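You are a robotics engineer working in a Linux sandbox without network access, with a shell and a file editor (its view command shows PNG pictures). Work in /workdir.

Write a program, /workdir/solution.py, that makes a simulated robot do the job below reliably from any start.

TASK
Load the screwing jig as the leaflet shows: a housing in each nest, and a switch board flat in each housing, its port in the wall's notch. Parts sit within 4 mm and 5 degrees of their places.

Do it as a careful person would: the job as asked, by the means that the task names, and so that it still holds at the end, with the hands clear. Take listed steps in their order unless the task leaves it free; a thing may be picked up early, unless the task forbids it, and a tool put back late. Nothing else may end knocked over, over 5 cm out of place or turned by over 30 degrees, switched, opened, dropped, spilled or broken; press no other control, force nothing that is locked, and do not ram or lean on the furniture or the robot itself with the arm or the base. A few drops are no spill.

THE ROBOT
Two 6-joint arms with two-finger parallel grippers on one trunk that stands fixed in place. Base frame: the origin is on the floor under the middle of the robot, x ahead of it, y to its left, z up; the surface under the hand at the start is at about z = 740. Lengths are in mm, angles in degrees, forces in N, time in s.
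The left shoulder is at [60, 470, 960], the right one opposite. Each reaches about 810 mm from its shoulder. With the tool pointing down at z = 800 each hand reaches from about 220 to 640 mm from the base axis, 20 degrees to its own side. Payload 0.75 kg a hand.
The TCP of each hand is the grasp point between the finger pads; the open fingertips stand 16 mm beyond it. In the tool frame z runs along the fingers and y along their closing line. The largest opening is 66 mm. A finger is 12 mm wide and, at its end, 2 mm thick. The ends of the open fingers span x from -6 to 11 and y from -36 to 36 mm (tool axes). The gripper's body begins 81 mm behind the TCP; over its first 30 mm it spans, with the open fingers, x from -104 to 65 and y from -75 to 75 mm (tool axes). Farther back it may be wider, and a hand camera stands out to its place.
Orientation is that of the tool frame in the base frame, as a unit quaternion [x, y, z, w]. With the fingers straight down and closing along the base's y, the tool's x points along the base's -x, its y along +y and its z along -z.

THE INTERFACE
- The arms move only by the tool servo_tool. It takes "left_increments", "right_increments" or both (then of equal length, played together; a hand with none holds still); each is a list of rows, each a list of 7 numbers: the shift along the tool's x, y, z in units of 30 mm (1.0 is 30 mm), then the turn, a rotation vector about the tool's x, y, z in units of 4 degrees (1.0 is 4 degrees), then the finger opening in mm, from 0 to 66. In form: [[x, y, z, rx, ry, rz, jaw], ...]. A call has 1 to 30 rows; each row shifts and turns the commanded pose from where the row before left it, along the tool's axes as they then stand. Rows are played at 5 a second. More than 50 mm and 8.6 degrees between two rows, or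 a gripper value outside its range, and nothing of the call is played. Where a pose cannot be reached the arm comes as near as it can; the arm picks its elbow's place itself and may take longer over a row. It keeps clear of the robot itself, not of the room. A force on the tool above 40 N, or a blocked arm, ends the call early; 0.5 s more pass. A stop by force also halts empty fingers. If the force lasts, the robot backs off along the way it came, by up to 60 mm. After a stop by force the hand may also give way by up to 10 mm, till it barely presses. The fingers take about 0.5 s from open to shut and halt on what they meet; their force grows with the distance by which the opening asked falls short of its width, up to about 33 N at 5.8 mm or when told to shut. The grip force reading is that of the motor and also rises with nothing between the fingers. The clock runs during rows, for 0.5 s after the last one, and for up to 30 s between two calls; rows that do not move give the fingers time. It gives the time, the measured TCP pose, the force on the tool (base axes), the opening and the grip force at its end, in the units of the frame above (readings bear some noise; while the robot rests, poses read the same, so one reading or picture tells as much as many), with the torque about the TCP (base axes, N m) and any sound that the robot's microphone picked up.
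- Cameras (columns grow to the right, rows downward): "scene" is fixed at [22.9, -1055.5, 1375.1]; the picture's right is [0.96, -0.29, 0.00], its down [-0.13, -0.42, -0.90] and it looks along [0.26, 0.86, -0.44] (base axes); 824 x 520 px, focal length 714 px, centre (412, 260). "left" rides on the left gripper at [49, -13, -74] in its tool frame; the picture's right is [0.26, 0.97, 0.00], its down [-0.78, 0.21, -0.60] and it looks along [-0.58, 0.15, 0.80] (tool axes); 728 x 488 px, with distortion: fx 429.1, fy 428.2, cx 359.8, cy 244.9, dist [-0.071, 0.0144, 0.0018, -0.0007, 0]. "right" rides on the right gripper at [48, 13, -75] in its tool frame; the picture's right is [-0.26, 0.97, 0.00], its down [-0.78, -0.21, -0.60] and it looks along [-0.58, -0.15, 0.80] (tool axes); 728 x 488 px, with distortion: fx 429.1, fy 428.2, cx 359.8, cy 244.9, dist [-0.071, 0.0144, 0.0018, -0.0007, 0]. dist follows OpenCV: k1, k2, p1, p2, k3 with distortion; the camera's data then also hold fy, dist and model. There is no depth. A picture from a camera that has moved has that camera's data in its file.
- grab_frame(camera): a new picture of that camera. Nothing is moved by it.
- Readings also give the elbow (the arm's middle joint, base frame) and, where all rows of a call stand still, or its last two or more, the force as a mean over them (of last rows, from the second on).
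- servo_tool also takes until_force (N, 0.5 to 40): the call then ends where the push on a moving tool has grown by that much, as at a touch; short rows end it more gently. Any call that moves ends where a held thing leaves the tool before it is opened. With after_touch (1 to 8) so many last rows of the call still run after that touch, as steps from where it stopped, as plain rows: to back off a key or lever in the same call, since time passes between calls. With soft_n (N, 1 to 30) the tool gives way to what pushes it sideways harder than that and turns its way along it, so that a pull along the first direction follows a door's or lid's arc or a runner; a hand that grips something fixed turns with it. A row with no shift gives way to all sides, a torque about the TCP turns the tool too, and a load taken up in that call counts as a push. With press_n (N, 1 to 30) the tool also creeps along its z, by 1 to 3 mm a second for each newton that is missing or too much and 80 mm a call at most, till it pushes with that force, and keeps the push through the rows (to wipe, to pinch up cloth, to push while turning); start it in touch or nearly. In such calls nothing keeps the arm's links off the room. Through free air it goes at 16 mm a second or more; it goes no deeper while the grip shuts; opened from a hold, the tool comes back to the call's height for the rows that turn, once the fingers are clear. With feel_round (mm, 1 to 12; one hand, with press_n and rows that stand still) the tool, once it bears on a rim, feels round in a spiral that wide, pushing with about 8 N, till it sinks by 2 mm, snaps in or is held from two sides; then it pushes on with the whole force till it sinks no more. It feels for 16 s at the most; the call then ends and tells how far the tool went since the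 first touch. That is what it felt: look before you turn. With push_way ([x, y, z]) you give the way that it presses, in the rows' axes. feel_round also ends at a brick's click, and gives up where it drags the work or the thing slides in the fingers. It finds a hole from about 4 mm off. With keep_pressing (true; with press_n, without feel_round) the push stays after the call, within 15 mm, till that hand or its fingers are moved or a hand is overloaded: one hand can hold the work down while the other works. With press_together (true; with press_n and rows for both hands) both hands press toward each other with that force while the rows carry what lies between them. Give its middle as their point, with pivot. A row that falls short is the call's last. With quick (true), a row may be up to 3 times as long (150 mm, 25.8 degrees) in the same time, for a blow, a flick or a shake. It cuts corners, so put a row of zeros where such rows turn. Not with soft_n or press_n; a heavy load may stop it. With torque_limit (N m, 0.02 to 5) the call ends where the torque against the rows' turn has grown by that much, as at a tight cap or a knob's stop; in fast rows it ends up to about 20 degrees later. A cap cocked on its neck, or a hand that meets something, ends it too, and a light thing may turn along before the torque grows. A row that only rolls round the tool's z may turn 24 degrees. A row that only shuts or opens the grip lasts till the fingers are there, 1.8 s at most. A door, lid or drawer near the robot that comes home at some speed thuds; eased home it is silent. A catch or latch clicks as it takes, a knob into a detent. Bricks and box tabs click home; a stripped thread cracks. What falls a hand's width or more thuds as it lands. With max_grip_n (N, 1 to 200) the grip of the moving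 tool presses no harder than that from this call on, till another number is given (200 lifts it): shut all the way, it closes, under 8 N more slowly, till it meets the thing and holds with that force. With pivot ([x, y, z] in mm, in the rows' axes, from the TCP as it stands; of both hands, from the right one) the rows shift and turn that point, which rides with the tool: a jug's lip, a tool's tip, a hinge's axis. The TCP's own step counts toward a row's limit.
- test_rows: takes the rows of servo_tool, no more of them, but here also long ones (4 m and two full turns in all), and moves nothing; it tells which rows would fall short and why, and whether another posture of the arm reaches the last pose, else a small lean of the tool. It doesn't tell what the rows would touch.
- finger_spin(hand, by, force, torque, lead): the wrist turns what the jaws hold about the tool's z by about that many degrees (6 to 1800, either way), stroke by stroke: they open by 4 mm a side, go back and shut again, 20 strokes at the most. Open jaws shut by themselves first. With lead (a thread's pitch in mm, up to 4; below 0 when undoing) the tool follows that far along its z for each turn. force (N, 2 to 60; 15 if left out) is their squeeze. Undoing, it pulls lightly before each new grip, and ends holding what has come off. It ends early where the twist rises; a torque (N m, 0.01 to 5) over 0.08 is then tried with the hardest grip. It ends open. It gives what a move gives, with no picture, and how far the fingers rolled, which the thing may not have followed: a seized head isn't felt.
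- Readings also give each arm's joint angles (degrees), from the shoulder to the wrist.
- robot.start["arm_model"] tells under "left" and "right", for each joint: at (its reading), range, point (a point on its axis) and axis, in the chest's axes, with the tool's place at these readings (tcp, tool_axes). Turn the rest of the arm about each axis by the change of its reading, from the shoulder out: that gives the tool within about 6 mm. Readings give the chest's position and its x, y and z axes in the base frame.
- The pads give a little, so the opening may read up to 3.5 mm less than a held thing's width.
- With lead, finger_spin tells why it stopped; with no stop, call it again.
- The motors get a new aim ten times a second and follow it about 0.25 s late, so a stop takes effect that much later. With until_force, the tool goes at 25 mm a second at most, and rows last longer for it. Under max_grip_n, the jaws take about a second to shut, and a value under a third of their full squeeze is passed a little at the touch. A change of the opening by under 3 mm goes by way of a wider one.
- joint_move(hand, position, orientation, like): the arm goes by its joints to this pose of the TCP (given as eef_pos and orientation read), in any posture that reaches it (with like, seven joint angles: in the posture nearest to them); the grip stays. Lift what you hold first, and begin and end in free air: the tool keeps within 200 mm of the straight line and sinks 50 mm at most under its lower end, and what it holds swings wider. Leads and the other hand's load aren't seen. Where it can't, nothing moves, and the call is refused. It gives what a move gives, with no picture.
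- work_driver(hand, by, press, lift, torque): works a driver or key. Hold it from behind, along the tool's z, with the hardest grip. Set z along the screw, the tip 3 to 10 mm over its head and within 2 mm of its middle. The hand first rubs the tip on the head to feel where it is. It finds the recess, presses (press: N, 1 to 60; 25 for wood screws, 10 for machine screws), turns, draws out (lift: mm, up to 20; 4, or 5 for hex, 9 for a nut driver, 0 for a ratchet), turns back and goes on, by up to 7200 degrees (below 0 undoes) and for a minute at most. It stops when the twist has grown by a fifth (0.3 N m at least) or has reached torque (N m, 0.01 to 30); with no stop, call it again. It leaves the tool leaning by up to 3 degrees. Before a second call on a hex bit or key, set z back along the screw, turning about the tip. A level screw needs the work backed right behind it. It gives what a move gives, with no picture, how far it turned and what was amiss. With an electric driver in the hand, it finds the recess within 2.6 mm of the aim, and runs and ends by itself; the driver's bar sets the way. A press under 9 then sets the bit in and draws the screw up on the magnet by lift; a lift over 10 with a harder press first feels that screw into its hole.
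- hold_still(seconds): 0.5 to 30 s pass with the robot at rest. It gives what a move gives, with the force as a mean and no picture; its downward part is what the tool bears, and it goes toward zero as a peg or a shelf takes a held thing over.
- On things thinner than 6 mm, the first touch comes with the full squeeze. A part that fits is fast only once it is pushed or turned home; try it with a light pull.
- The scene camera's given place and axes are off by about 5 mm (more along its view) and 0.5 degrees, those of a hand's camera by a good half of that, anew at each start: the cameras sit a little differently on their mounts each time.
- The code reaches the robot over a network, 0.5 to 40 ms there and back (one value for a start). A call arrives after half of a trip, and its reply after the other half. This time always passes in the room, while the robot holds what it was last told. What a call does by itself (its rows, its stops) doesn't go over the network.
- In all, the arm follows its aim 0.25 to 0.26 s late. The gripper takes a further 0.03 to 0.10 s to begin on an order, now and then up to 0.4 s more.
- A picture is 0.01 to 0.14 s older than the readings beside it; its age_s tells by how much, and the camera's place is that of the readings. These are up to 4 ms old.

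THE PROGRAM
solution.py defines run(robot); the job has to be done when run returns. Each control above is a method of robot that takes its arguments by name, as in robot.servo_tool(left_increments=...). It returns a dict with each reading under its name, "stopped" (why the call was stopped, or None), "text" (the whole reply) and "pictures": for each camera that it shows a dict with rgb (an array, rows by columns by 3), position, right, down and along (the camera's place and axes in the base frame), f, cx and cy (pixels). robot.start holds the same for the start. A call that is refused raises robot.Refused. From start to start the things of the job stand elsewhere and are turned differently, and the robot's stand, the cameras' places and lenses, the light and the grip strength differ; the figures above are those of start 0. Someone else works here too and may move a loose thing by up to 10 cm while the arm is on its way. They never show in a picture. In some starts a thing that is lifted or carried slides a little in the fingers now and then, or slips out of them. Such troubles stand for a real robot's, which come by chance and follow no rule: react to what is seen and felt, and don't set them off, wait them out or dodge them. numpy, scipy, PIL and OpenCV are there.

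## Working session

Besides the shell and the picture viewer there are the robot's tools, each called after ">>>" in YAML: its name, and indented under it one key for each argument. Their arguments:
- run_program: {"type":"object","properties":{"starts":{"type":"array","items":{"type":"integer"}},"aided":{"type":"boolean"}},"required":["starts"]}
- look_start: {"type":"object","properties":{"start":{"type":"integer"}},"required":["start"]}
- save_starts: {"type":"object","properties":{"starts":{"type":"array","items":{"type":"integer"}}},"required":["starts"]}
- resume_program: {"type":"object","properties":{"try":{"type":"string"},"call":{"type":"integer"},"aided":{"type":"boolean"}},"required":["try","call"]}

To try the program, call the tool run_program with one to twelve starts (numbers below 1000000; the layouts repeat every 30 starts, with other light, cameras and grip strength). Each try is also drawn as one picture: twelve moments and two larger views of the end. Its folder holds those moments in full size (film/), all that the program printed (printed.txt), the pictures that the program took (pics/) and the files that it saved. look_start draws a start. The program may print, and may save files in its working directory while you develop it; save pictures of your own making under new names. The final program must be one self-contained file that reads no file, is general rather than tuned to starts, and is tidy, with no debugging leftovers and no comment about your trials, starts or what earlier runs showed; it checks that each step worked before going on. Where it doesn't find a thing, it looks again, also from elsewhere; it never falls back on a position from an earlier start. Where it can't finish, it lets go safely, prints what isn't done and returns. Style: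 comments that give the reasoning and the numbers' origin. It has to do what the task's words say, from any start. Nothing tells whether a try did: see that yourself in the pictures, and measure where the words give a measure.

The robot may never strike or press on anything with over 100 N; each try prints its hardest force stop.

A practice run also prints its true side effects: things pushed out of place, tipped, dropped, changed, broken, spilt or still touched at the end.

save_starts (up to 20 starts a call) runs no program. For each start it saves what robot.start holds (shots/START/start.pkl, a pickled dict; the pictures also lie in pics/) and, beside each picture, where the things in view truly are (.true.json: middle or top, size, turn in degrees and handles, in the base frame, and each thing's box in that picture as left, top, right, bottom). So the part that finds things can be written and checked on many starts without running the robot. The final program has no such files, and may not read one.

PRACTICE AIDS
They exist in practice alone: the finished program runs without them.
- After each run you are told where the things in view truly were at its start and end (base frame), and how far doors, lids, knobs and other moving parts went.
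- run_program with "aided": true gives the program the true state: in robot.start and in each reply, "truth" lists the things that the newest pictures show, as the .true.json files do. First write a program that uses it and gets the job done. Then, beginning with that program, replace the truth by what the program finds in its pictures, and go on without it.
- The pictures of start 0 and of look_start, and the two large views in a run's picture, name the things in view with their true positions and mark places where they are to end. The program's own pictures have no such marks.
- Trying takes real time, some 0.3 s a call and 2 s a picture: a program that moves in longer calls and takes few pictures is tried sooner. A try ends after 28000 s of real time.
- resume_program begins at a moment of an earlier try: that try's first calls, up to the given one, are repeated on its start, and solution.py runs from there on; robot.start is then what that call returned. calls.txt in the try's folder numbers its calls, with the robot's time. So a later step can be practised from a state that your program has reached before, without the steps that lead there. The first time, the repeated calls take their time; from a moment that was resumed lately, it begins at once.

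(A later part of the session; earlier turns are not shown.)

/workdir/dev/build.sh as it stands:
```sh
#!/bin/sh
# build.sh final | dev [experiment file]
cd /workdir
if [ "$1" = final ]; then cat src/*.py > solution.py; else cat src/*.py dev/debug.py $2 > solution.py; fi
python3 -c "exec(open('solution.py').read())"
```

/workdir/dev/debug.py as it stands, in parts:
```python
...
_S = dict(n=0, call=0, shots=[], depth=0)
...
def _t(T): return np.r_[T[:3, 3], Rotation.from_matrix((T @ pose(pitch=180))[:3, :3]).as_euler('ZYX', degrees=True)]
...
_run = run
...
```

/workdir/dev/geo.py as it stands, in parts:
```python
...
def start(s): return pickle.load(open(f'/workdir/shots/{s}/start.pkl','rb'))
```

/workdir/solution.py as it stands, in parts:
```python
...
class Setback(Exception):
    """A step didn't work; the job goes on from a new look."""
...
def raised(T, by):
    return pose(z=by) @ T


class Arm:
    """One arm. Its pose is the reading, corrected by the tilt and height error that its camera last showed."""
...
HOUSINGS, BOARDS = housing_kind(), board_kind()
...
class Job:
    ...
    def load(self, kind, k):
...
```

View /workdir/runs/024_start68/film.png

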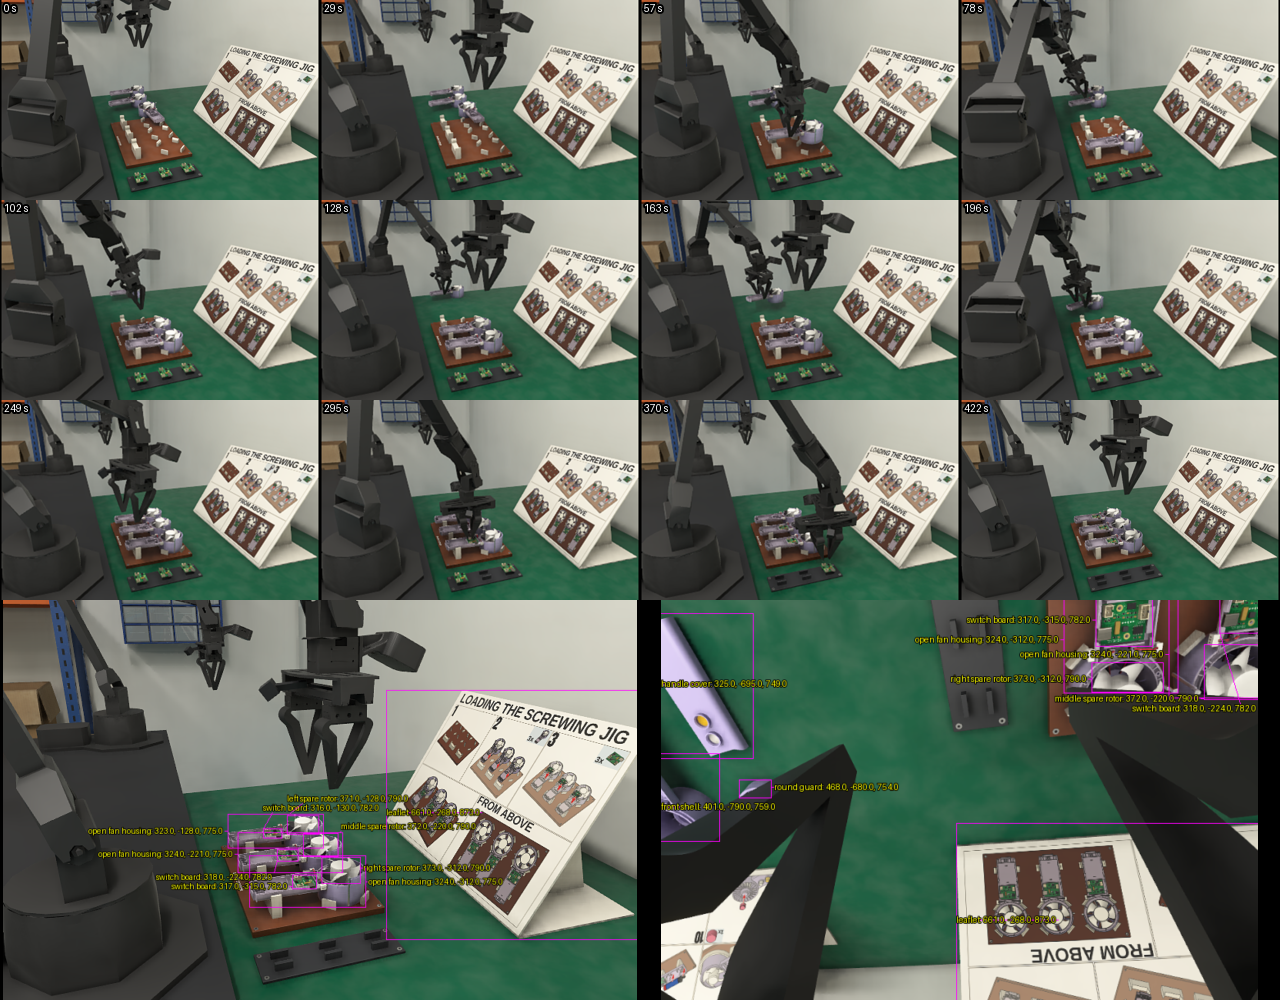

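>>> run_program:
  starts: [72,73,74,75,76,77,78,79,80,81,82,83]

```text
start 72: the program ran to its end; ended at 391 s after 208 calls; force stops 1, the hardest at 40 N; side effects: none; picture: runs/025_start72/film.png
truly, at the start (base frame, mm): open fan housing middle [448.0, -83.0, 765.0], turned 4.0 degrees; switch board middle [303.0, -429.0, 755.0], turned -90.0 degrees; open fan housing middle [403.0, 100.0, 765.0], turned -81.0 degrees; switch board middle [365.0, -429.0, 755.0], turned -90.0 degrees; open fan housing middle [360.0, 210.0, 765.0], turned 90.0 degrees; switch board middle [427.0, -429.0, 755.0], turned -90.0 degrees; left spare rotor middle [311.0, 210.0, 780.0], turned to -0.0 degrees (shut 0.0, open 360.0); middle spare rotor middle [451.0, 108.0, 780.0], turned to -0.0 degrees (shut 0.0, open 360.0); right spare rotor middle [445.0, -35.0, 780.0], turned to 0.0 degrees (shut 0.0, open 360.0)
truly, at the end (base frame, mm): open fan housing middle [374.0, -312.0, 775.0], turned -90.0 degrees; switch board middle [367.0, -131.0, 782.0], turned -89.0 degrees; open fan housing middle [374.0, -220.0, 775.0], turned -90.0 degrees; switch board middle [369.0, -223.0, 782.0], turned -90.0 degrees; open fan housing middle [374.0, -128.0, 775.0], turned -90.0 degrees; switch board middle [368.0, -315.0, 782.0], turned -91.0 degrees; right spare rotor middle [423.0, -313.0, 790.0], turned to -0.4 degrees (shut 0.0, open 360.0); middle spare rotor middle [423.0, -220.0, 790.0], turned to 0.2 degrees (shut 0.0, open 360.0); handle cover middle [375.0, -695.0, 749.0], turned -87.0 degrees; left spare rotor middle [423.0, -128.0, 790.0], turned to -0.5 degrees (shut 0.0, open 360.0); round guard middle [518.0, -680.0, 754.0], turned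 -90.0 degrees; leaflet middle [667.0, -296.0, 873.0], turned -88.0 degrees
truly, parts that move: left spare rotor turns from 0 (shut) to 360 (open) degrees: -0 at the start, -0.6 to -0 on the way, -0.5 at the end; middle spare rotor turns from 0 (shut) to 360 (open) degrees: -0 at the start, -0.3 to 0.2 on the way, 0.2 at the end; right spare rotor turns from 0 (shut) to 360 (open) degrees: 0 at the start, -0.4 to 0 on the way, -0.4 at the end
Nest 2, housing: it lies so that another grip is needed.
Nest 1, board: the right arm was stopped (stopped in row 2 (right hand): the force on the tool passed its limit at 40 N (the readings are from after the stop); the commanded pose is now the measured one).
The jig is loaded.

start 73: the program ran to its end; ended at 543 s after 291 calls; force stops 0; side effects: none; picture: runs/025_start73/film.png
truly, at the start (base frame, mm): open fan housing middle [376.0, 123.0, 765.0], turned -86.0 degrees; switch board middle [303.0, -279.0, 755.0], turned -90.0 degrees; open fan housing middle [322.0, 239.0, 765.0], turned -90.0 degrees; switch board middle [365.0, -279.0, 755.0], turned -90.0 degrees; open fan housing middle [359.0, 351.0, 765.0], turned -85.0 degrees; switch board middle [427.0, -279.0, 755.0], turned -90.0 degrees; handle cover middle [375.0, -545.0, 749.0], turned -87.0 degrees; front shell middle [451.0, -640.0, 759.0], turned -90.0 degrees; round guard middle [518.0, -530.0, 754.0], turned -90.0 degrees; left spare rotor middle [407.0, 355.0, 780.0], turned to -0.0 degrees (shut 0.0, open 360.0); middle spare rotor middle [371.0, 239.0, 780.0], turned to -0.0 degrees (shut 0.0, open 360.0); leaflet middle [717.0, -770.0, 873.0], turned -90.0 degrees; right spare rotor middle [425.0, 126.0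, 780.0], turned to 0.0 degrees (shut 0.0, open 360.0)
truly, at the end (base frame, mm): open fan housing middle [375.0, -162.0, 775.0], turned -90.0 degrees; switch board middle [367.0, 20.0, 782.0], turned -90.0 degrees; open fan housing middle [373.0, -70.0, 775.0], turned -90.0 degrees; switch board middle [369.0, -165.0, 782.0], turned -90.0 degrees; open fan housing middle [374.0, 23.0, 775.0], turned -90.0 degrees; switch board middle [366.0, -73.0, 782.0], turned -90.0 degrees; handle cover middle [375.0, -545.0, 749.0], turned -87.0 degrees; round guard middle [518.0, -530.0, 754.0], turned -90.0 degrees; right spare rotor middle [423.0, -162.0, 790.0], turned to 1.1 degrees (shut 0.0, open 360.0); front shell middle [451.0, -640.0, 759.0], turned -90.0 degrees; middle spare rotor middle [421.0, -70.0, 790.0], turned to -0.7 degrees (shut 0.0, open 360.0)
truly, parts that move: left spare rotor turns from 0 (shut) to 360 (open) degrees: -0 at the start, -0.8 to 0.9 on the way, -0.7 at the end; middle spare rotor turns from 0 (shut) to 360 (open) degrees: -0 at the start, -1 to -0 on the way, -0.7 at the end; right spare rotor turns from 0 (shut) to 360 (open) degrees: 0 at the start, 0 to 1.3 on the way, 1.1 at the end
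Nest 1, housing: the right arm was stopped (stopped in row 10 (right hand): the held thing left the tool; the commanded pose is now the measured one).
The jig is loaded.

start 74: the program ran to its end; ended at 403 s after 221 calls; force stops 0; side effects: none; picture: runs/025_start74/film.png
truly, at the start (base frame, mm): open fan housing middle [372.0, 32.0, 765.0], turned -11.0 degrees; switch board middle [303.0, -329.0, 755.0], turned -90.0 degrees; open fan housing middle [436.0, 194.0, 765.0], turned -90.0 degrees; switch board middle [365.0, -329.0, 755.0], turned -90.0 degrees; open fan housing middle [417.0, 295.0, 765.0], turned -89.0 degrees; switch board middle [427.0, -329.0, 755.0], turned -90.0 degrees; right spare rotor middle [381.0, 80.0, 780.0], turned to 0.0 degrees (shut 0.0, open 360.0); left spare rotor middle [466.0, 296.0, 780.0], turned to -0.0 degrees (shut 0.0, open 360.0); middle spare rotor middle [485.0, 194.0, 780.0], turned to -0.0 degrees (shut 0.0, open 360.0); leaflet middle [695.0, -35.0, 873.0], turned -106.0 degrees
truly, at the end (base frame, mm): open fan housing middle [376.0, -212.0, 775.0], turned -90.0 degrees; switch board middle [370.0, -31.0, 782.0], turned -90.0 degrees; open fan housing middle [376.0, -120.0, 775.0], turned -90.0 degrees; switch board middle [369.0, -215.0, 782.0], turned -90.0 degrees; open fan housing middle [376.0, -28.0, 775.0], turned -90.0 degrees; switch board middle [370.0, -123.0, 782.0], turned -91.0 degrees; handle cover middle [375.0, -595.0, 749.0], turned -87.0 degrees; right spare rotor middle [424.0, -212.0, 790.0], turned to 0.1 degrees (shut 0.0, open 360.0); round guard middle [518.0, -580.0, 754.0], turned -90.0 degrees; middle spare rotor middle [425.0, -120.0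, 790.0], turned to 1.2 degrees (shut 0.0, open 360.0); front shell middle [451.0, -690.0, 759.0], turned -90.0 degrees
truly, parts that move: right spare rotor turns from 0 (shut) to 360 (open) degrees: 0 at the start, -0.4 to 0.1 on the way, 0.1 at the end; left spare rotor turns from 0 (shut) to 360 (open) degrees: -0 at the start, -0 to 1.2 on the way, 1 at the end; middle spare rotor turns from 0 (shut) to 360 (open) degrees: -0 at the start, -0 to 1.2 on the way, 1.2 at the end
Nest 1, housing: it lies so that another grip is needed.
The jig is loaded.

start 75: the program ran to its end; ended at 400 s after 226 calls; force stops 0; side effects: none; picture: runs/025_start75/film.png
truly, at the start (base frame, mm): open fan housing middle [350.0, -25.0, 765.0], turned -44.0 degrees; switch board middle [253.0, -379.0, 755.0], turned -90.0 degrees; open fan housing middle [313.0, 122.0, 765.0], turned -88.0 degrees; switch board middle [315.0, -379.0, 755.0], turned -90.0 degrees; open fan housing middle [303.0, 240.0, 765.0], turned -102.0 degrees; switch board middle [377.0, -379.0, 755.0], turned -90.0 degrees; right spare rotor middle [383.0, 10.0, 780.0], turned to -0.1 degrees (shut 0.0, open 360.0); left spare rotor middle [351.0, 230.0, 780.0], turned to -0.0 degrees (shut 0.0, open 360.0); leaflet middle [552.0, -46.0, 873.0], turned -89.0 degrees; middle spare rotor middle [362.0, 124.0, 780.0], turned to -0.0 degrees (shut 0.0, open 360.0)
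truly, at the end (base frame, mm): open fan housing middle [326.0, -262.0, 775.0], turned -90.0 degrees; switch board middle [319.0, -80.0, 782.0], turned -90.0 degrees; open fan housing middle [325.0, -171.0, 775.0], turned -90.0 degrees; switch board middle [319.0, -265.0, 782.0], turned -90.0 degrees; open fan housing middle [325.0, -78.0, 775.0], turned -90.0 degrees; switch board middle [318.0, -174.0, 782.0], turned -90.0 degrees; right spare rotor middle [374.0, -262.0, 790.0], turned to 0.0 degrees (shut 0.0, open 360.0); middle spare rotor middle [373.0, -171.0, 790.0], turned to -3.3 degrees (shut 0.0, open 360.0); handle cover middle [325.0, -645.0, 749.0], turned -87.0 degrees; round guard middle [468.0, -630.0, 754.0], turned -90.0 degrees; left spare rotor middle [373.0, -77.0, 790.0], turned to -0.4 degrees (shut 0.0, open 360.0); front shell middle [401.0, -740.0, 759.0], turned -90.0 degrees
truly, parts that move: right spare rotor turns from 0 (shut) to 360 (open) degrees: -0.1 at the start, -0.1 to 0.1 on the way, 0 at the end; left spare rotor turns from 0 (shut) to 360 (open) degrees: -0 at the start, -0.4 to -0 on the way, -0.4 at the end; middle spare rotor turns from 0 (shut) to 360 (open) degrees: -0 at the start, -3.4 to -0 on the way, -3.3 at the end
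The jig is loaded.

start 76: the program ran to its end; ended at 390 s after 222 calls; force stops 0; side effects: none; picture: runs/025_start76/film.png
truly, at the start (base frame, mm): open fan housing middle [296.0, -48.0, 765.0], turned -83.0 degrees; switch board middle [253.0, -429.0, 755.0], turned -90.0 degrees; open fan housing middle [347.0, 89.0, 765.0], turned -95.0 degrees; switch board middle [315.0, -429.0, 755.0], turned -90.0 degrees; open fan housing middle [338.0, 187.0, 765.0], turned -90.0 degrees; switch board middle [377.0, -429.0, 755.0], turned -90.0 degrees; right spare rotor middle [344.0, -42.0, 780.0], turned to 0.0 degrees (shut 0.0, open 360.0); leaflet middle [603.0, -204.0, 873.0], turned -78.0 degrees; left spare rotor middle [387.0, 187.0, 780.0], turned to -0.0 degrees (shut 0.0, open 360.0); middle spare rotor middle [396.0, 85.0, 780.0], turned to -0.0 degrees (shut 0.0, open 360.0)
truly, at the end (base frame, mm): open fan housing middle [324.0, -311.0, 775.0], turned -90.0 degrees; switch board middle [317.0, -131.0, 782.0], turned -91.0 degrees; open fan housing middle [323.0, -220.0, 775.0], turned -90.0 degrees; switch board middle [317.0, -314.0, 782.0], turned -90.0 degrees; open fan housing middle [323.0, -128.0, 775.0], turned -90.0 degrees; switch board middle [317.0, -223.0, 782.0], turned -89.0 degrees; right spare rotor middle [372.0, -311.0, 790.0], turned to 0.5 degrees (shut 0.0, open 360.0); middle spare rotor middle [372.0, -220.0, 790.0], turned to -1.3 degrees (shut 0.0, open 360.0); left spare rotor middle [372.0, -128.0, 790.0], turned to -0.4 degrees (shut 0.0, open 360.0); handle cover middle [325.0, -695.0, 749.0], turned -87.0 degrees; round guard middle [468.0, -680.0, 754.0], turned -90.0 degrees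; leaflet middle [603.0, -204.0, 873.0], turned -78.0 degrees
truly, parts that move: right spare rotor turns from 0 (shut) to 360 (open) degrees: 0 at the start, 0 to 0.5 on the way, 0.5 at the end; left spare rotor turns from 0 (shut) to 360 (open) degrees: -0 at the start, -0.6 to 0.6 on the way, -0.4 at the end; middle spare rotor turns from 0 (shut) to 360 (open) degrees: -0 at the start, -1.3 to -0 on the way, -1.3 at the end
The jig is loaded.

start 77: the program ran to its end; ended at 394 s after 220 calls; force stops 0; side effects: none; picture: runs/025_start77/film.png
truly, at the start (base frame, mm): open fan housing middle [346.0, -47.0, 765.0], turned 73.0 degrees; switch board middle [253.0, -429.0, 755.0], turned -90.0 degrees; open fan housing middle [395.0, 83.0, 765.0], turned -97.0 degrees; switch board middle [315.0, -429.0, 755.0], turned -90.0 degrees; open fan housing middle [375.0, 206.0, 765.0], turned -90.0 degrees; switch board middle [377.0, -429.0, 755.0], turned -90.0 degrees; right spare rotor middle [300.0, -32.0, 780.0], turned to 0.0 degrees (shut 0.0, open 360.0); middle spare rotor middle [443.0, 77.0, 780.0], turned to -0.0 degrees (shut 0.0, open 360.0); left spare rotor middle [423.0, 206.0, 780.0], turned to -0.0 degrees (shut 0.0, open 360.0); leaflet middle [662.0, -226.0, 873.0], turned -78.0 degrees
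truly, at the end (base frame, mm): open fan housing middle [324.0, -313.0, 775.0], turned -90.0 degrees; switch board middle [318.0, -131.0, 782.0], turned -89.0 degrees; open fan housing middle [324.0, -221.0, 775.0], turned -90.0 degrees; switch board middle [318.0, -316.0, 782.0], turned -91.0 degrees; open fan housing middle [325.0, -128.0, 775.0], turned -90.0 degrees; switch board middle [318.0, -224.0, 782.0], turned -90.0 degrees; right spare rotor middle [373.0, -313.0, 790.0], turned to 1.3 degrees (shut 0.0, open 360.0); middle spare rotor middle [373.0, -221.0, 790.0], turned to -0.9 degrees (shut 0.0, open 360.0); handle cover middle [325.0, -695.0, 749.0], turned -87.0 degrees; left spare rotor middle [373.0, -128.0, 790.0], turned to -2.7 degrees (shut 0.0, open 360.0); round guard middle [468.0, -680.0, 754.0], turned -90.0 degrees; leaflet middle [662.0, -226.0, 873.0], turned -78.0 degrees; front shell middle [401.0, -790.0, 759.0], turned -90.0 degrees
truly, parts that move: right spare rotor turns from 0 (shut) to 360 (open) degrees: 0 at the start, 0 to 1.5 on the way, 1.3 at the end; middle spare rotor turns from 0 (shut) to 360 (open) degrees: -0 at the start, -0.9 to -0 on the way, -0.9 at the end; left spare rotor turns from 0 (shut) to 360 (open) degrees: -0 at the start, -2.7 to -0 on the way, -2.7 at the end
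The jig is loaded.

start 78: the program ran to its end; ended at 349 s after 204 calls; force stops 0; side effects: none; picture: runs/025_start78/film.png
truly, at the start (base frame, mm): open fan housing middle [416.0, -186.0, 765.0], turned -90.0 degrees; switch board middle [253.0, -379.0, 755.0], turned -90.0 degrees; open fan housing middle [418.0, -6.0, 765.0], turned -7.0 degrees; switch board middle [315.0, -379.0, 755.0], turned -90.0 degrees; open fan housing middle [456.0, 240.0, 765.0], turned -82.0 degrees; switch board middle [377.0, -379.0, 755.0], turned -90.0 degrees; middle spare rotor middle [424.0, 42.0, 780.0], turned to -0.0 degrees (shut 0.0, open 360.0); left spare rotor middle [504.0, 247.0, 780.0], turned to -0.0 degrees (shut 0.0, open 360.0); right spare rotor middle [465.0, -186.0, 780.0], turned to 0.0 degrees (shut 0.0, open 360.0); leaflet middle [627.0, -106.0, 873.0], turned -93.0 degrees
truly, at the end (base frame, mm): open fan housing middle [325.0, -262.0, 775.0], turned -90.0 degrees; switch board middle [317.0, -81.0, 782.0], turned -92.0 degrees; open fan housing middle [325.0, -171.0, 775.0], turned -91.0 degrees; switch board middle [318.0, -265.0, 782.0], turned -90.0 degrees; open fan housing middle [324.0, -79.0, 775.0], turned -91.0 degrees; switch board middle [318.0, -174.0, 782.0], turned -90.0 degrees; right spare rotor middle [374.0, -262.0, 790.0], turned to 0.8 degrees (shut 0.0, open 360.0); middle spare rotor middle [373.0, -171.0, 790.0], turned to -0.4 degrees (shut 0.0, open 360.0); handle cover middle [325.0, -645.0, 749.0], turned -87.0 degrees; left spare rotor middle [372.0, -79.0, 790.0], turned to -1.7 degrees (shut 0.0, open 360.0); front shell middle [401.0, -740.0, 759.0], turned -90.0 degrees
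truly, parts that move: middle spare rotor turns from 0 (shut) to 360 (open) degrees: -0 at the start, -0.4 to -0 on the way, -0.4 at the end; left spare rotor turns from 0 (shut) to 360 (open) degrees: -0 at the start, -1.7 to 0.8 on the way, -1.7 at the end; right spare rotor turns from 0 (shut) to 360 (open) degrees: 0 at the start, 0 to 0.8 on the way, 0.8 at the end
Nest 3, housing: it is no longer where it was seen.
The jig is loaded.

start 79: the program ran to its end; ended at 403 s after 227 calls; force stops 0; side effects: none; picture: runs/025_start79/film.png
truly, at the start (base frame, mm): open fan housing middle [363.0, -28.0, 765.0], turned -38.0 degrees; switch board middle [253.0, -379.0, 755.0], turned -90.0 degrees; open fan housing middle [291.0, 138.0, 765.0], turned -93.0 degrees; switch board middle [315.0, -379.0, 755.0], turned -90.0 degrees; open fan housing middle [485.0, 246.0, 765.0], turned 92.0 degrees; switch board middle [377.0, -379.0, 755.0], turned -90.0 degrees; middle spare rotor middle [340.0, 136.0, 780.0], turned to -0.0 degrees (shut 0.0, open 360.0); left spare rotor middle [437.0, 244.0, 780.0], turned to -0.0 degrees (shut 0.0, open 360.0); right spare rotor middle [393.0, 10.0, 780.0], turned to -0.0 degrees (shut 0.0, open 360.0); leaflet middle [609.0, -76.0, 873.0], turned -93.0 degrees
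truly, at the end (base frame, mm): open fan housing middle [324.0, -263.0, 775.0], turned -91.0 degrees; switch board middle [318.0, -80.0, 782.0], turned -90.0 degrees; open fan housing middle [323.0, -171.0, 775.0], turned -90.0 degrees; switch board middle [317.0, -266.0, 782.0], turned -91.0 degrees; open fan housing middle [324.0, -78.0, 775.0], turned -90.0 degrees; switch board middle [317.0, -174.0, 782.0], turned -90.0 degrees; right spare rotor middle [373.0, -263.0, 790.0], turned to -0.3 degrees (shut 0.0, open 360.0); middle spare rotor middle [372.0, -171.0, 790.0], turned to 0.6 degrees (shut 0.0, open 360.0); handle cover middle [325.0, -645.0, 749.0], turned -87.0 degrees; round guard middle [468.0, -630.0, 754.0], turned -90.0 degrees; left spare rotor middle [373.0, -77.0, 790.0], turned to 0.1 degrees (shut 0.0, open 360.0); front shell middle [401.0, -740.0, 759.0], turned -90.0 degrees
truly, parts that move: middle spare rotor turns from 0 (shut) to 360 (open) degrees: -0 at the start, -0 to 0.8 on the way, 0.6 at the end; left spare rotor turns from 0 (shut) to 360 (open) degrees: -0 at the start, -0 to 0.5 on the way, 0.1 at the end; right spare rotor turns from 0 (shut) to 360 (open) degrees: -0 at the start, -0.4 to 0.7 on the way, -0.3 at the end
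The jig is loaded.

start 80: the program ran to its end; ended at 411 s after 236 calls; force stops 0; side effects: none; picture: runs/025_start80/film.png
truly, at the start (base frame, mm): open fan housing middle [400.0, -62.0, 765.0], turned 15.0 degrees; switch board middle [303.0, -429.0, 755.0], turned -90.0 degrees; open fan housing middle [354.0, 112.0, 765.0], turned -89.0 degrees; switch board middle [365.0, -429.0, 755.0], turned -90.0 degrees; open fan housing middle [367.0, 240.0, 765.0], turned 87.0 degrees; switch board middle [427.0, -429.0, 755.0], turned -90.0 degrees; left spare rotor middle [318.0, 242.0, 780.0], turned to -0.0 degrees (shut 0.0, open 360.0); right spare rotor middle [387.0, -15.0, 780.0], turned to -0.0 degrees (shut 0.0, open 360.0); middle spare rotor middle [402.0, 113.0, 780.0], turned to -0.0 degrees (shut 0.0, open 360.0); leaflet middle [697.0, -98.0, 873.0], turned -81.0 degrees
truly, at the end (base frame, mm): open fan housing middle [374.0, -311.0, 775.0], turned -90.0 degrees; switch board middle [370.0, -222.0, 782.0], turned -90.0 degrees; open fan housing middle [376.0, -220.0, 775.0], turned -90.0 degrees; switch board middle [368.0, -314.0, 782.0], turned -90.0 degrees; open fan housing middle [376.0, -128.0, 775.0], turned -90.0 degrees; switch board middle [369.0, -131.0, 782.0], turned -90.0 degrees; right spare rotor middle [423.0, -311.0, 790.0], turned to -0.1 degrees (shut 0.0, open 360.0); middle spare rotor middle [424.0, -220.0, 790.0], turned to -0.5 degrees (shut 0.0, open 360.0); handle cover middle [375.0, -695.0, 749.0], turned -87.0 degrees; left spare rotor middle [424.0, -128.0, 790.0], turned to -0.8 degrees (shut 0.0, open 360.0); round guard middle [518.0, -680.0, 754.0], turned -90.0 degrees
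truly, parts that move: left spare rotor turns from 0 (shut) to 360 (open) degrees: -0 at the start, -0.8 to -0 on the way, -0.8 at the end; right spare rotor turns from 0 (shut) to 360 (open) degrees: -0 at the start, -0.8 to -0 on the way, -0.1 at the end; middle spare rotor turns from 0 (shut) to 360 (open) degrees: -0 at the start, -0.7 to -0 on the way, -0.5 at the end
The jig is loaded.

start 81: the program ran to its end; ended at 412 s after 228 calls; force stops 0; side effects: none; picture: runs/025_start81/film.png
truly, at the start (base frame, mm): open fan housing middle [359.0, -39.0, 765.0], turned 16.0 degrees; switch board middle [253.0, -379.0, 755.0], turned -90.0 degrees; open fan housing middle [367.0, 129.0, 765.0], turned -91.0 degrees; switch board middle [315.0, -379.0, 755.0], turned -90.0 degrees; open fan housing middle [524.0, 247.0, 765.0], turned -82.0 degrees; switch board middle [377.0, -379.0, 755.0], turned -90.0 degrees; middle spare rotor middle [416.0, 128.0, 780.0], turned to -0.0 degrees (shut 0.0, open 360.0); right spare rotor middle [346.0, 8.0, 780.0], turned to 0.0 degrees (shut 0.0, open 360.0); left spare rotor middle [572.0, 254.0, 780.0], turned to -0.0 degrees (shut 0.0, open 360.0); leaflet middle [652.0, -157.0, 873.0], turned -99.0 degrees
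truly, at the end (base frame, mm): open fan housing middle [326.0, -262.0, 775.0], turned -90.0 degrees; switch board middle [319.0, -81.0, 782.0], turned -88.0 degrees; open fan housing middle [325.0, -170.0, 775.0], turned -90.0 degrees; switch board middle [319.0, -265.0, 782.0], turned -89.0 degrees; open fan housing middle [326.0, -78.0, 775.0], turned -90.0 degrees; switch board middle [318.0, -173.0, 782.0], turned -90.0 degrees; right spare rotor middle [374.0, -262.0, 790.0], turned to -0.2 degrees (shut 0.0, open 360.0); middle spare rotor middle [373.0, -171.0, 790.0], turned to 0.4 degrees (shut 0.0, open 360.0); handle cover middle [325.0, -645.0, 749.0], turned -87.0 degrees; left spare rotor middle [374.0, -78.0, 790.0], turned to -1.2 degrees (shut 0.0, open 360.0); front shell middle [401.0, -740.0, 759.0], turned -90.0 degrees
truly, parts that move: middle spare rotor turns from 0 (shut) to 360 (open) degrees: -0 at the start, -0.4 to 0.4 on the way, 0.4 at the end; right spare rotor turns from 0 (shut) to 360 (open) degrees: 0 at the start, -0.7 to 0 on the way, -0.2 at the end; left spare rotor turns from 0 (shut) to 360 (open) degrees: -0 at the start, -1.3 to -0 on the way, -1.2 at the end
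The jig is loaded.

start 82: the program ran to its end; ended at 436 s after 234 calls; force stops 0; side effects: none; picture: runs/025_start82/film.png
truly, at the start (base frame, mm): open fan housing middle [424.0, -9.0, 765.0], turned 10.0 degrees; switch board middle [353.0, -379.0, 755.0], turned -90.0 degrees; open fan housing middle [385.0, 205.0, 765.0], turned -151.0 degrees; switch board middle [415.0, -379.0, 755.0], turned -90.0 degrees; open fan housing middle [616.0, 211.0, 765.0], turned 82.0 degrees; switch board middle [477.0, -379.0, 755.0], turned -90.0 degrees; middle spare rotor middle [409.0, 162.0, 780.0], turned to -0.0 degrees (shut 0.0, open 360.0); right spare rotor middle [416.0, 39.0, 780.0], turned to 0.0 degrees (shut 0.0, open 360.0); left spare rotor middle [568.0, 217.0, 780.0], turned to -0.0 degrees (shut 0.0, open 360.0); leaflet middle [723.0, -103.0, 873.0], turned -73.0 degrees
truly, at the end (base frame, mm): open fan housing middle [426.0, -262.0, 775.0], turned -90.0 degrees; switch board middle [417.0, -173.0, 782.0], turned -90.0 degrees; open fan housing middle [423.0, -170.0, 775.0], turned -90.0 degrees; switch board middle [420.0, -265.0, 782.0], turned -89.0 degrees; open fan housing middle [426.0, -78.0, 775.0], turned -90.0 degrees; switch board middle [419.0, -80.0, 782.0], turned -89.0 degrees; right spare rotor middle [474.0, -262.0, 790.0], turned to 0.3 degrees (shut 0.0, open 360.0); handle cover middle [425.0, -645.0, 749.0], turned -87.0 degrees; middle spare rotor middle [471.0, -170.0, 790.0], turned to 0.4 degrees (shut 0.0, open 360.0); round guard middle [568.0, -630.0, 754.0], turned -90.0 degrees; left spare rotor middle [474.0, -78.0, 790.0], turned to -0.7 degrees (shut 0.0, open 360.0)
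truly, parts that move: middle spare rotor turns from 0 (shut) to 360 (open) degrees: -0 at the start, -0.3 to 0.4 on the way, 0.4 at the end; right spare rotor turns from 0 (shut) to 360 (open) degrees: 0 at the start, -0.1 to 0.3 on the way, 0.3 at the end; left spare rotor turns from 0 (shut) to 360 (open) degrees: -0 at the start, -1.2 to 0.2 on the way, -0.7 at the end
The jig is loaded.

start 83: the program ran to its end; ended at 403 s after 220 calls; force stops 0; side effects: none; picture: runs/025_start83/film.png
truly, at the start (base frame, mm): open fan housing middle [352.0, -12.0, 765.0], turned -66.0 degrees; switch board middle [253.0, -379.0, 755.0], turned -90.0 degrees; open fan housing middle [295.0, 118.0, 765.0], turned -89.0 degrees; switch board middle [315.0, -379.0, 755.0], turned -90.0 degrees; open fan housing middle [464.0, 237.0, 765.0], turned 97.0 degrees; switch board middle [377.0, -379.0, 755.0], turned -90.0 degrees; middle spare rotor middle [344.0, 119.0, 780.0], turned to -0.0 degrees (shut 0.0, open 360.0); right spare rotor middle [397.0, 8.0, 780.0], turned to 0.0 degrees (shut 0.0, open 360.0); left spare rotor middle [416.0, 231.0, 780.0], turned to -0.0 degrees (shut 0.0, open 360.0); leaflet middle [646.0, -143.0, 873.0], turned -85.0 degrees
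truly, at the end (base frame, mm): open fan housing middle [325.0, -262.0, 775.0], turned -90.0 degrees; switch board middle [316.0, -81.0, 782.0], turned -90.0 degrees; open fan housing middle [325.0, -170.0, 775.0], turned -90.0 degrees; switch board middle [318.0, -265.0, 782.0], turned -90.0 degrees; open fan housing middle [323.0, -78.0, 775.0], turned -90.0 degrees; switch board middle [318.0, -172.0, 782.0], turned -90.0 degrees; right spare rotor middle [373.0, -262.0, 790.0], turned to 0.3 degrees (shut 0.0, open 360.0); handle cover middle [325.0, -645.0, 749.0], turned -87.0 degrees; middle spare rotor middle [374.0, -169.0, 790.0], turned to -0.1 degrees (shut 0.0, open 360.0); round guard middle [468.0, -630.0, 754.0], turned -90.0 degrees; left spare rotor middle [371.0, -78.0, 790.0], turned to -0.5 degrees (shut 0.0, open 360.0); front shell middle [401.0, -740.0, 759.0], turned -90.0 degrees
truly, parts that move: middle spare rotor turns from 0 (shut) to 360 (open) degrees: -0 at the start, -0.5 to -0 on the way, -0.1 at the end; right spare rotor turns from 0 (shut) to 360 (open) degrees: 0 at the start, 0 to 0.4 on the way, 0.3 at the end; left spare rotor turns from 0 (shut) to 360 (open) degrees: -0 at the start, -0.8 to -0 on the way, -0.5 at the end
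The jig is loaded.
```

```bash
cd /workdir; head -3 runs/025_start72/calls.txt | cut -c1-200; grep -n -i -B5 -A3 'stop\|force' runs/025_start72/calls.txt | cut -c1-160 | head -24; grep -h 'w 9.0\|w 8.9\|w 9.1' runs/02[012]*/log.txt | grep ' r2 ' | grep -v err | sed 's/.*F //' | awk '{gsub(/[][,]/,""); print int($3/3)*3}' | sort -n | uniq -c | tr '\n' ';'
```

```text
1 4.7 s servo_tool
2 6.1 s servo_tool
3 6.1 s grab_frame
     21 0;     44 3;
```

```bash
cd /workdir; dev/build.sh dev; cmp <(cat src/*.py) dev/final_024.py && echo same-source
```

```text
same-source
```

>>> run_program:
  starts: [72]
  aided: true

```text
start 72: the program ran to its end; ended at 380 s after 208 calls; force stops 0; side effects: none; picture: runs/026_start72/film.png
truly, at the start (base frame, mm): open fan housing middle [448.0, -83.0, 765.0], turned 4.0 degrees; switch board middle [303.0, -429.0, 755.0], turned -90.0 degrees; open fan housing middle [403.0, 100.0, 765.0], turned -81.0 degrees; switch board middle [365.0, -429.0, 755.0], turned -90.0 degrees; open fan housing middle [360.0, 210.0, 765.0], turned 90.0 degrees; switch board middle [427.0, -429.0, 755.0], turned -90.0 degrees; left spare rotor middle [311.0, 210.0, 780.0], turned to -0.0 degrees (shut 0.0, open 360.0); middle spare rotor middle [451.0, 108.0, 780.0], turned to -0.0 degrees (shut 0.0, open 360.0); right spare rotor middle [445.0, -35.0, 780.0], turned to 0.0 degrees (shut 0.0, open 360.0)
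truly, at the end (base frame, mm): open fan housing middle [376.0, -312.0, 775.0], turned -90.0 degrees; switch board middle [367.0, -131.0, 782.0], turned -90.0 degrees; open fan housing middle [375.0, -220.0, 775.0], turned -90.0 degrees; switch board middle [370.0, -315.0, 782.0], turned -90.0 degrees; open fan housing middle [373.0, -128.0, 775.0], turned -90.0 degrees; switch board middle [369.0, -223.0, 782.0], turned -90.0 degrees; right spare rotor middle [425.0, -312.0, 790.0], turned to 0.4 degrees (shut 0.0, open 360.0); middle spare rotor middle [423.0, -220.0, 790.0], turned to 0.3 degrees (shut 0.0, open 360.0); handle cover middle [375.0, -695.0, 749.0], turned -87.0 degrees; left spare rotor middle [421.0, -128.0, 790.0], turned to -0.0 degrees (shut 0.0, open 360.0); round guard middle [518.0, -680.0, 754.0], turned -90.0 degrees; leaflet middle [667.0, -296.0, 873.0], turned -88.0 degrees
truly, parts that move: left spare rotor turns from 0 (shut) to 360 (open) degrees: -0 at the start, -0.5 to 0.3 on the way, -0 at the end; middle spare rotor turns from 0 (shut) to 360 (open) degrees: -0 at the start, -0 to 0.9 on the way, 0.3 at the end; right spare rotor turns from 0 (shut) to 360 (open) degrees: 0 at the start, 0 to 0.4 on the way, 0.4 at the end
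   !! pick it is no longer where it was seen
  !! shift it is no longer where it was seen
The jig is loaded.
```

```bash
cd /workdir; cp dev/final_024.py solution.py; python3 - <<'E'
import json,os
d='runs/025_start72/'; out=[]
for l in open(d+'calls.txt'):
    n,t,_,k=l.split()[:4]; f=d+'pics/%03d_right.json'%int(n)
    if 95<int(n)<150: out.append(f"{n}@{t}"+(' pic%s'%[round(v) for v in json.load(open(f))['position']] if os.path.exists(f) else ''))
print('; '.join(out))
E
```

```text
96@202.1; 97@202.2; 98@203.9; 99@205.4; 100@205.4; 101@212.3; 102@216.7; 103@216.7; 104@217.7; 105@217.8; 106@219.4; 107@220.6; 108@222.5; 109@222.6; 110@227.7 pic[315, -104, 940]; 111@227.7; 112@239.6 pic[312, -114, 890]; 113@239.6; 114@243.5; 115@243.6; 116@253.1 pic[377, -15, 937]; 117@254.9; 118@254.9 pic[379, -22, 886]; 119@255.7; 120@256.6; 121@256.7 pic[377, -21, 857]; 122@258.1; 123@259.2; 124@260.8 pic[377, -21, 866]; 125@260.8; 126@265.4; 127@265.5; 128@265.6 pic[311, -116, 890]; 129@266.6; 130@266.7 pic[311, -115, 883]; 131@268.4; 132@274.9; 133@274.9; 134@276.0 pic[310, -114, 934]; 135@278.0; 136@282.7; 137@282.7 pic[274, -410, 1012]; 138@287.1; 139@287.1 pic[359, -339, 924]; 140@290.9; 141@290.9; 142@299.4 pic[392, -476, 904]; 143@301.2; 144@301.2; 145@302.2 pic[410, -457, 865]; 146@303.2; 147@303.2; 148@304.4; 149@305.5 pic[412, -456, 851]
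```

```bash
cd /workdir; ls runs/025_start72/pics | grep png | tr '\n' ' ' | cut -c1-900 | tail -c 500; echo; sed -n '143,166p' runs/025_start72/calls.txt | tr '\n' ';'; cat runs/025_start72/pics/149_right.json | head -c 400
```

```text
091_left.png 095_left.png 097_left.png 099_left.png 110_right.png 112_right.png 116_right.png 118_right.png 121_right.png 124_right.png 128_right.png 130_right.png 134_right.png 137_right.png 139_right.png 142_right.png 145_right.png 149_right.png 153_right.png 155_right.png 156_right.png 158_right.png 162_right.png 166_right.png 168_right.png 171_right.png 174_right.png 177_right.png 182_right.png 185_right.png 186_right.png 190_right.png 194_right.png 197_right.png 199_right.png 201_right.png

143 301.2 s servo_tool;144 301.2 s grab_frame;145 302.2 s servo_tool;146 303.2 s servo_tool;147 303.2 s grab_frame;148 304.4 s servo_tool;149 305.5 s servo_tool;150 307.1 s servo_tool;151 307.1 s grab_frame;152 313.8 s servo_tool;153 314.5 s servo_tool;154 314.6 s grab_frame;155 314.6 s grab_frame;156 316.2 s servo_tool;157 317.1 s servo_tool;158 318.1 s servo_tool;159 318.1 s grab_frame;160 319.9 s servo_tool;161 326.5 s servo_tool;162 326.5 s grab_frame;163 327.6 s servo_tool;164 329.7 s servo_tool;165 329.7 s grab_frame;166 332.2 s servo_tool;{"position": [412.3, -456.3, 851.1], "right": [-0.9802, 0.1978, -0.0086], "down": [0.1582, 0.8089, 0.5662], "along": [0.1189, 0.5537, -0.8242], "f": 429.1, "cx": 359.8, "cy": 244.9, "fy": 428.2, "dist": [-0.071, 0.0144, 0.0018, -0.0007, 0], "model": "radial", "age_s": 0.035}
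```

```bash
cd /workdir; python3 - <<'E'
import cv2,numpy as np,json
O=[]
for n in (149,153,155,156,158,162,166,168):
    im=cv2.imread('runs/025_start72/pics/%03d_right.png'%n)[::-1,::-1]; im=cv2.resize(np.ascontiguousarray(im[150:488,190:560]),(296,270))
    p=json.load(open('runs/025_start72/pics/%03d_right.json'%n))['position']; cv2.putText(im,'%d %s'%(n,[round(v) for v in p]),(5,18),0,.55,(255,255,255),2); O.append(im)
cv2.imwrite('/tmp/m0.png',np.vstack([np.hstack(O[:4]),np.hstack(O[4:])]))
E
```

```text
(no output)
```

View /tmp/m0.png

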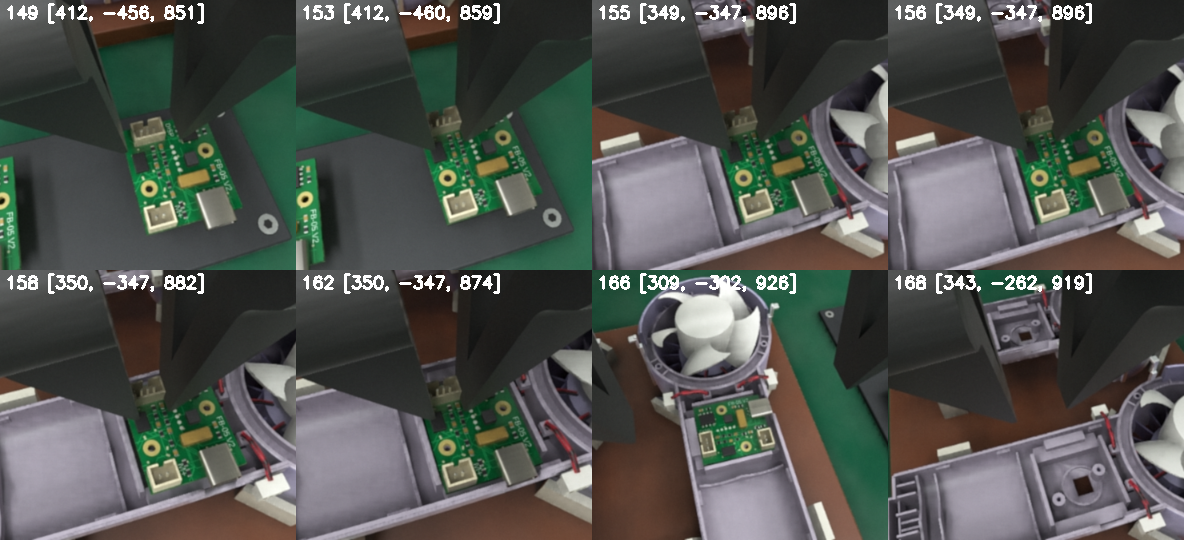

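```bash
cd /workdir; cat > dev/drop2.py <<'E'

# ---- dev experiment: housings only, let go of in motion
PATIENCE = 1100
def experiment(robot):
    rng = np.random.default_rng(int(abs(robot.start['left_eef_pos'][0] * 10)) + 1)
    carry, play, count = Job.carry, Arm.play, [0]
    def c(self, arm, kind, *a):
        _S['drop'] = count[0] in (0, 2, 4); count[0] += 1
        return carry(self, arm, kind, *a)
    def p(self, aims, **k):
        if _S.pop('drop', False):
            n = int(rng.integers(len(aims) // 3, len(aims) - 1)); play(self, aims[:n]); print('DROP at', n, len(aims), _t(self.pose))
            self.jaw = self.opening + 7; play(self, aims[n:n + 1]); self.jaw = 52
            play(self, [raised(aims[n], 10 * i) for i in range(0, 4)]); self.jaw = 0; self.opening = 0
            raise Setback('dropped on purpose')
        play(self, aims, **k)
    Job.carry, Arm.play = c, p
    load = Job.load
    Job.load = lambda self, kind, k: load(self, kind, k) if kind is HOUSINGS else self.placed[BOARDS].add(k)
    ov = Job.overview
    def o(self, k):
        b = set(self.placed[BOARDS]); ov(self, k)
        if k in b and k in self.placed[HOUSINGS]: self.placed[BOARDS].add(k)
    Job.overview = o
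    _run(robot)
E
dev/build.sh dev dev/drop2.py
```

```text
(no output)
```

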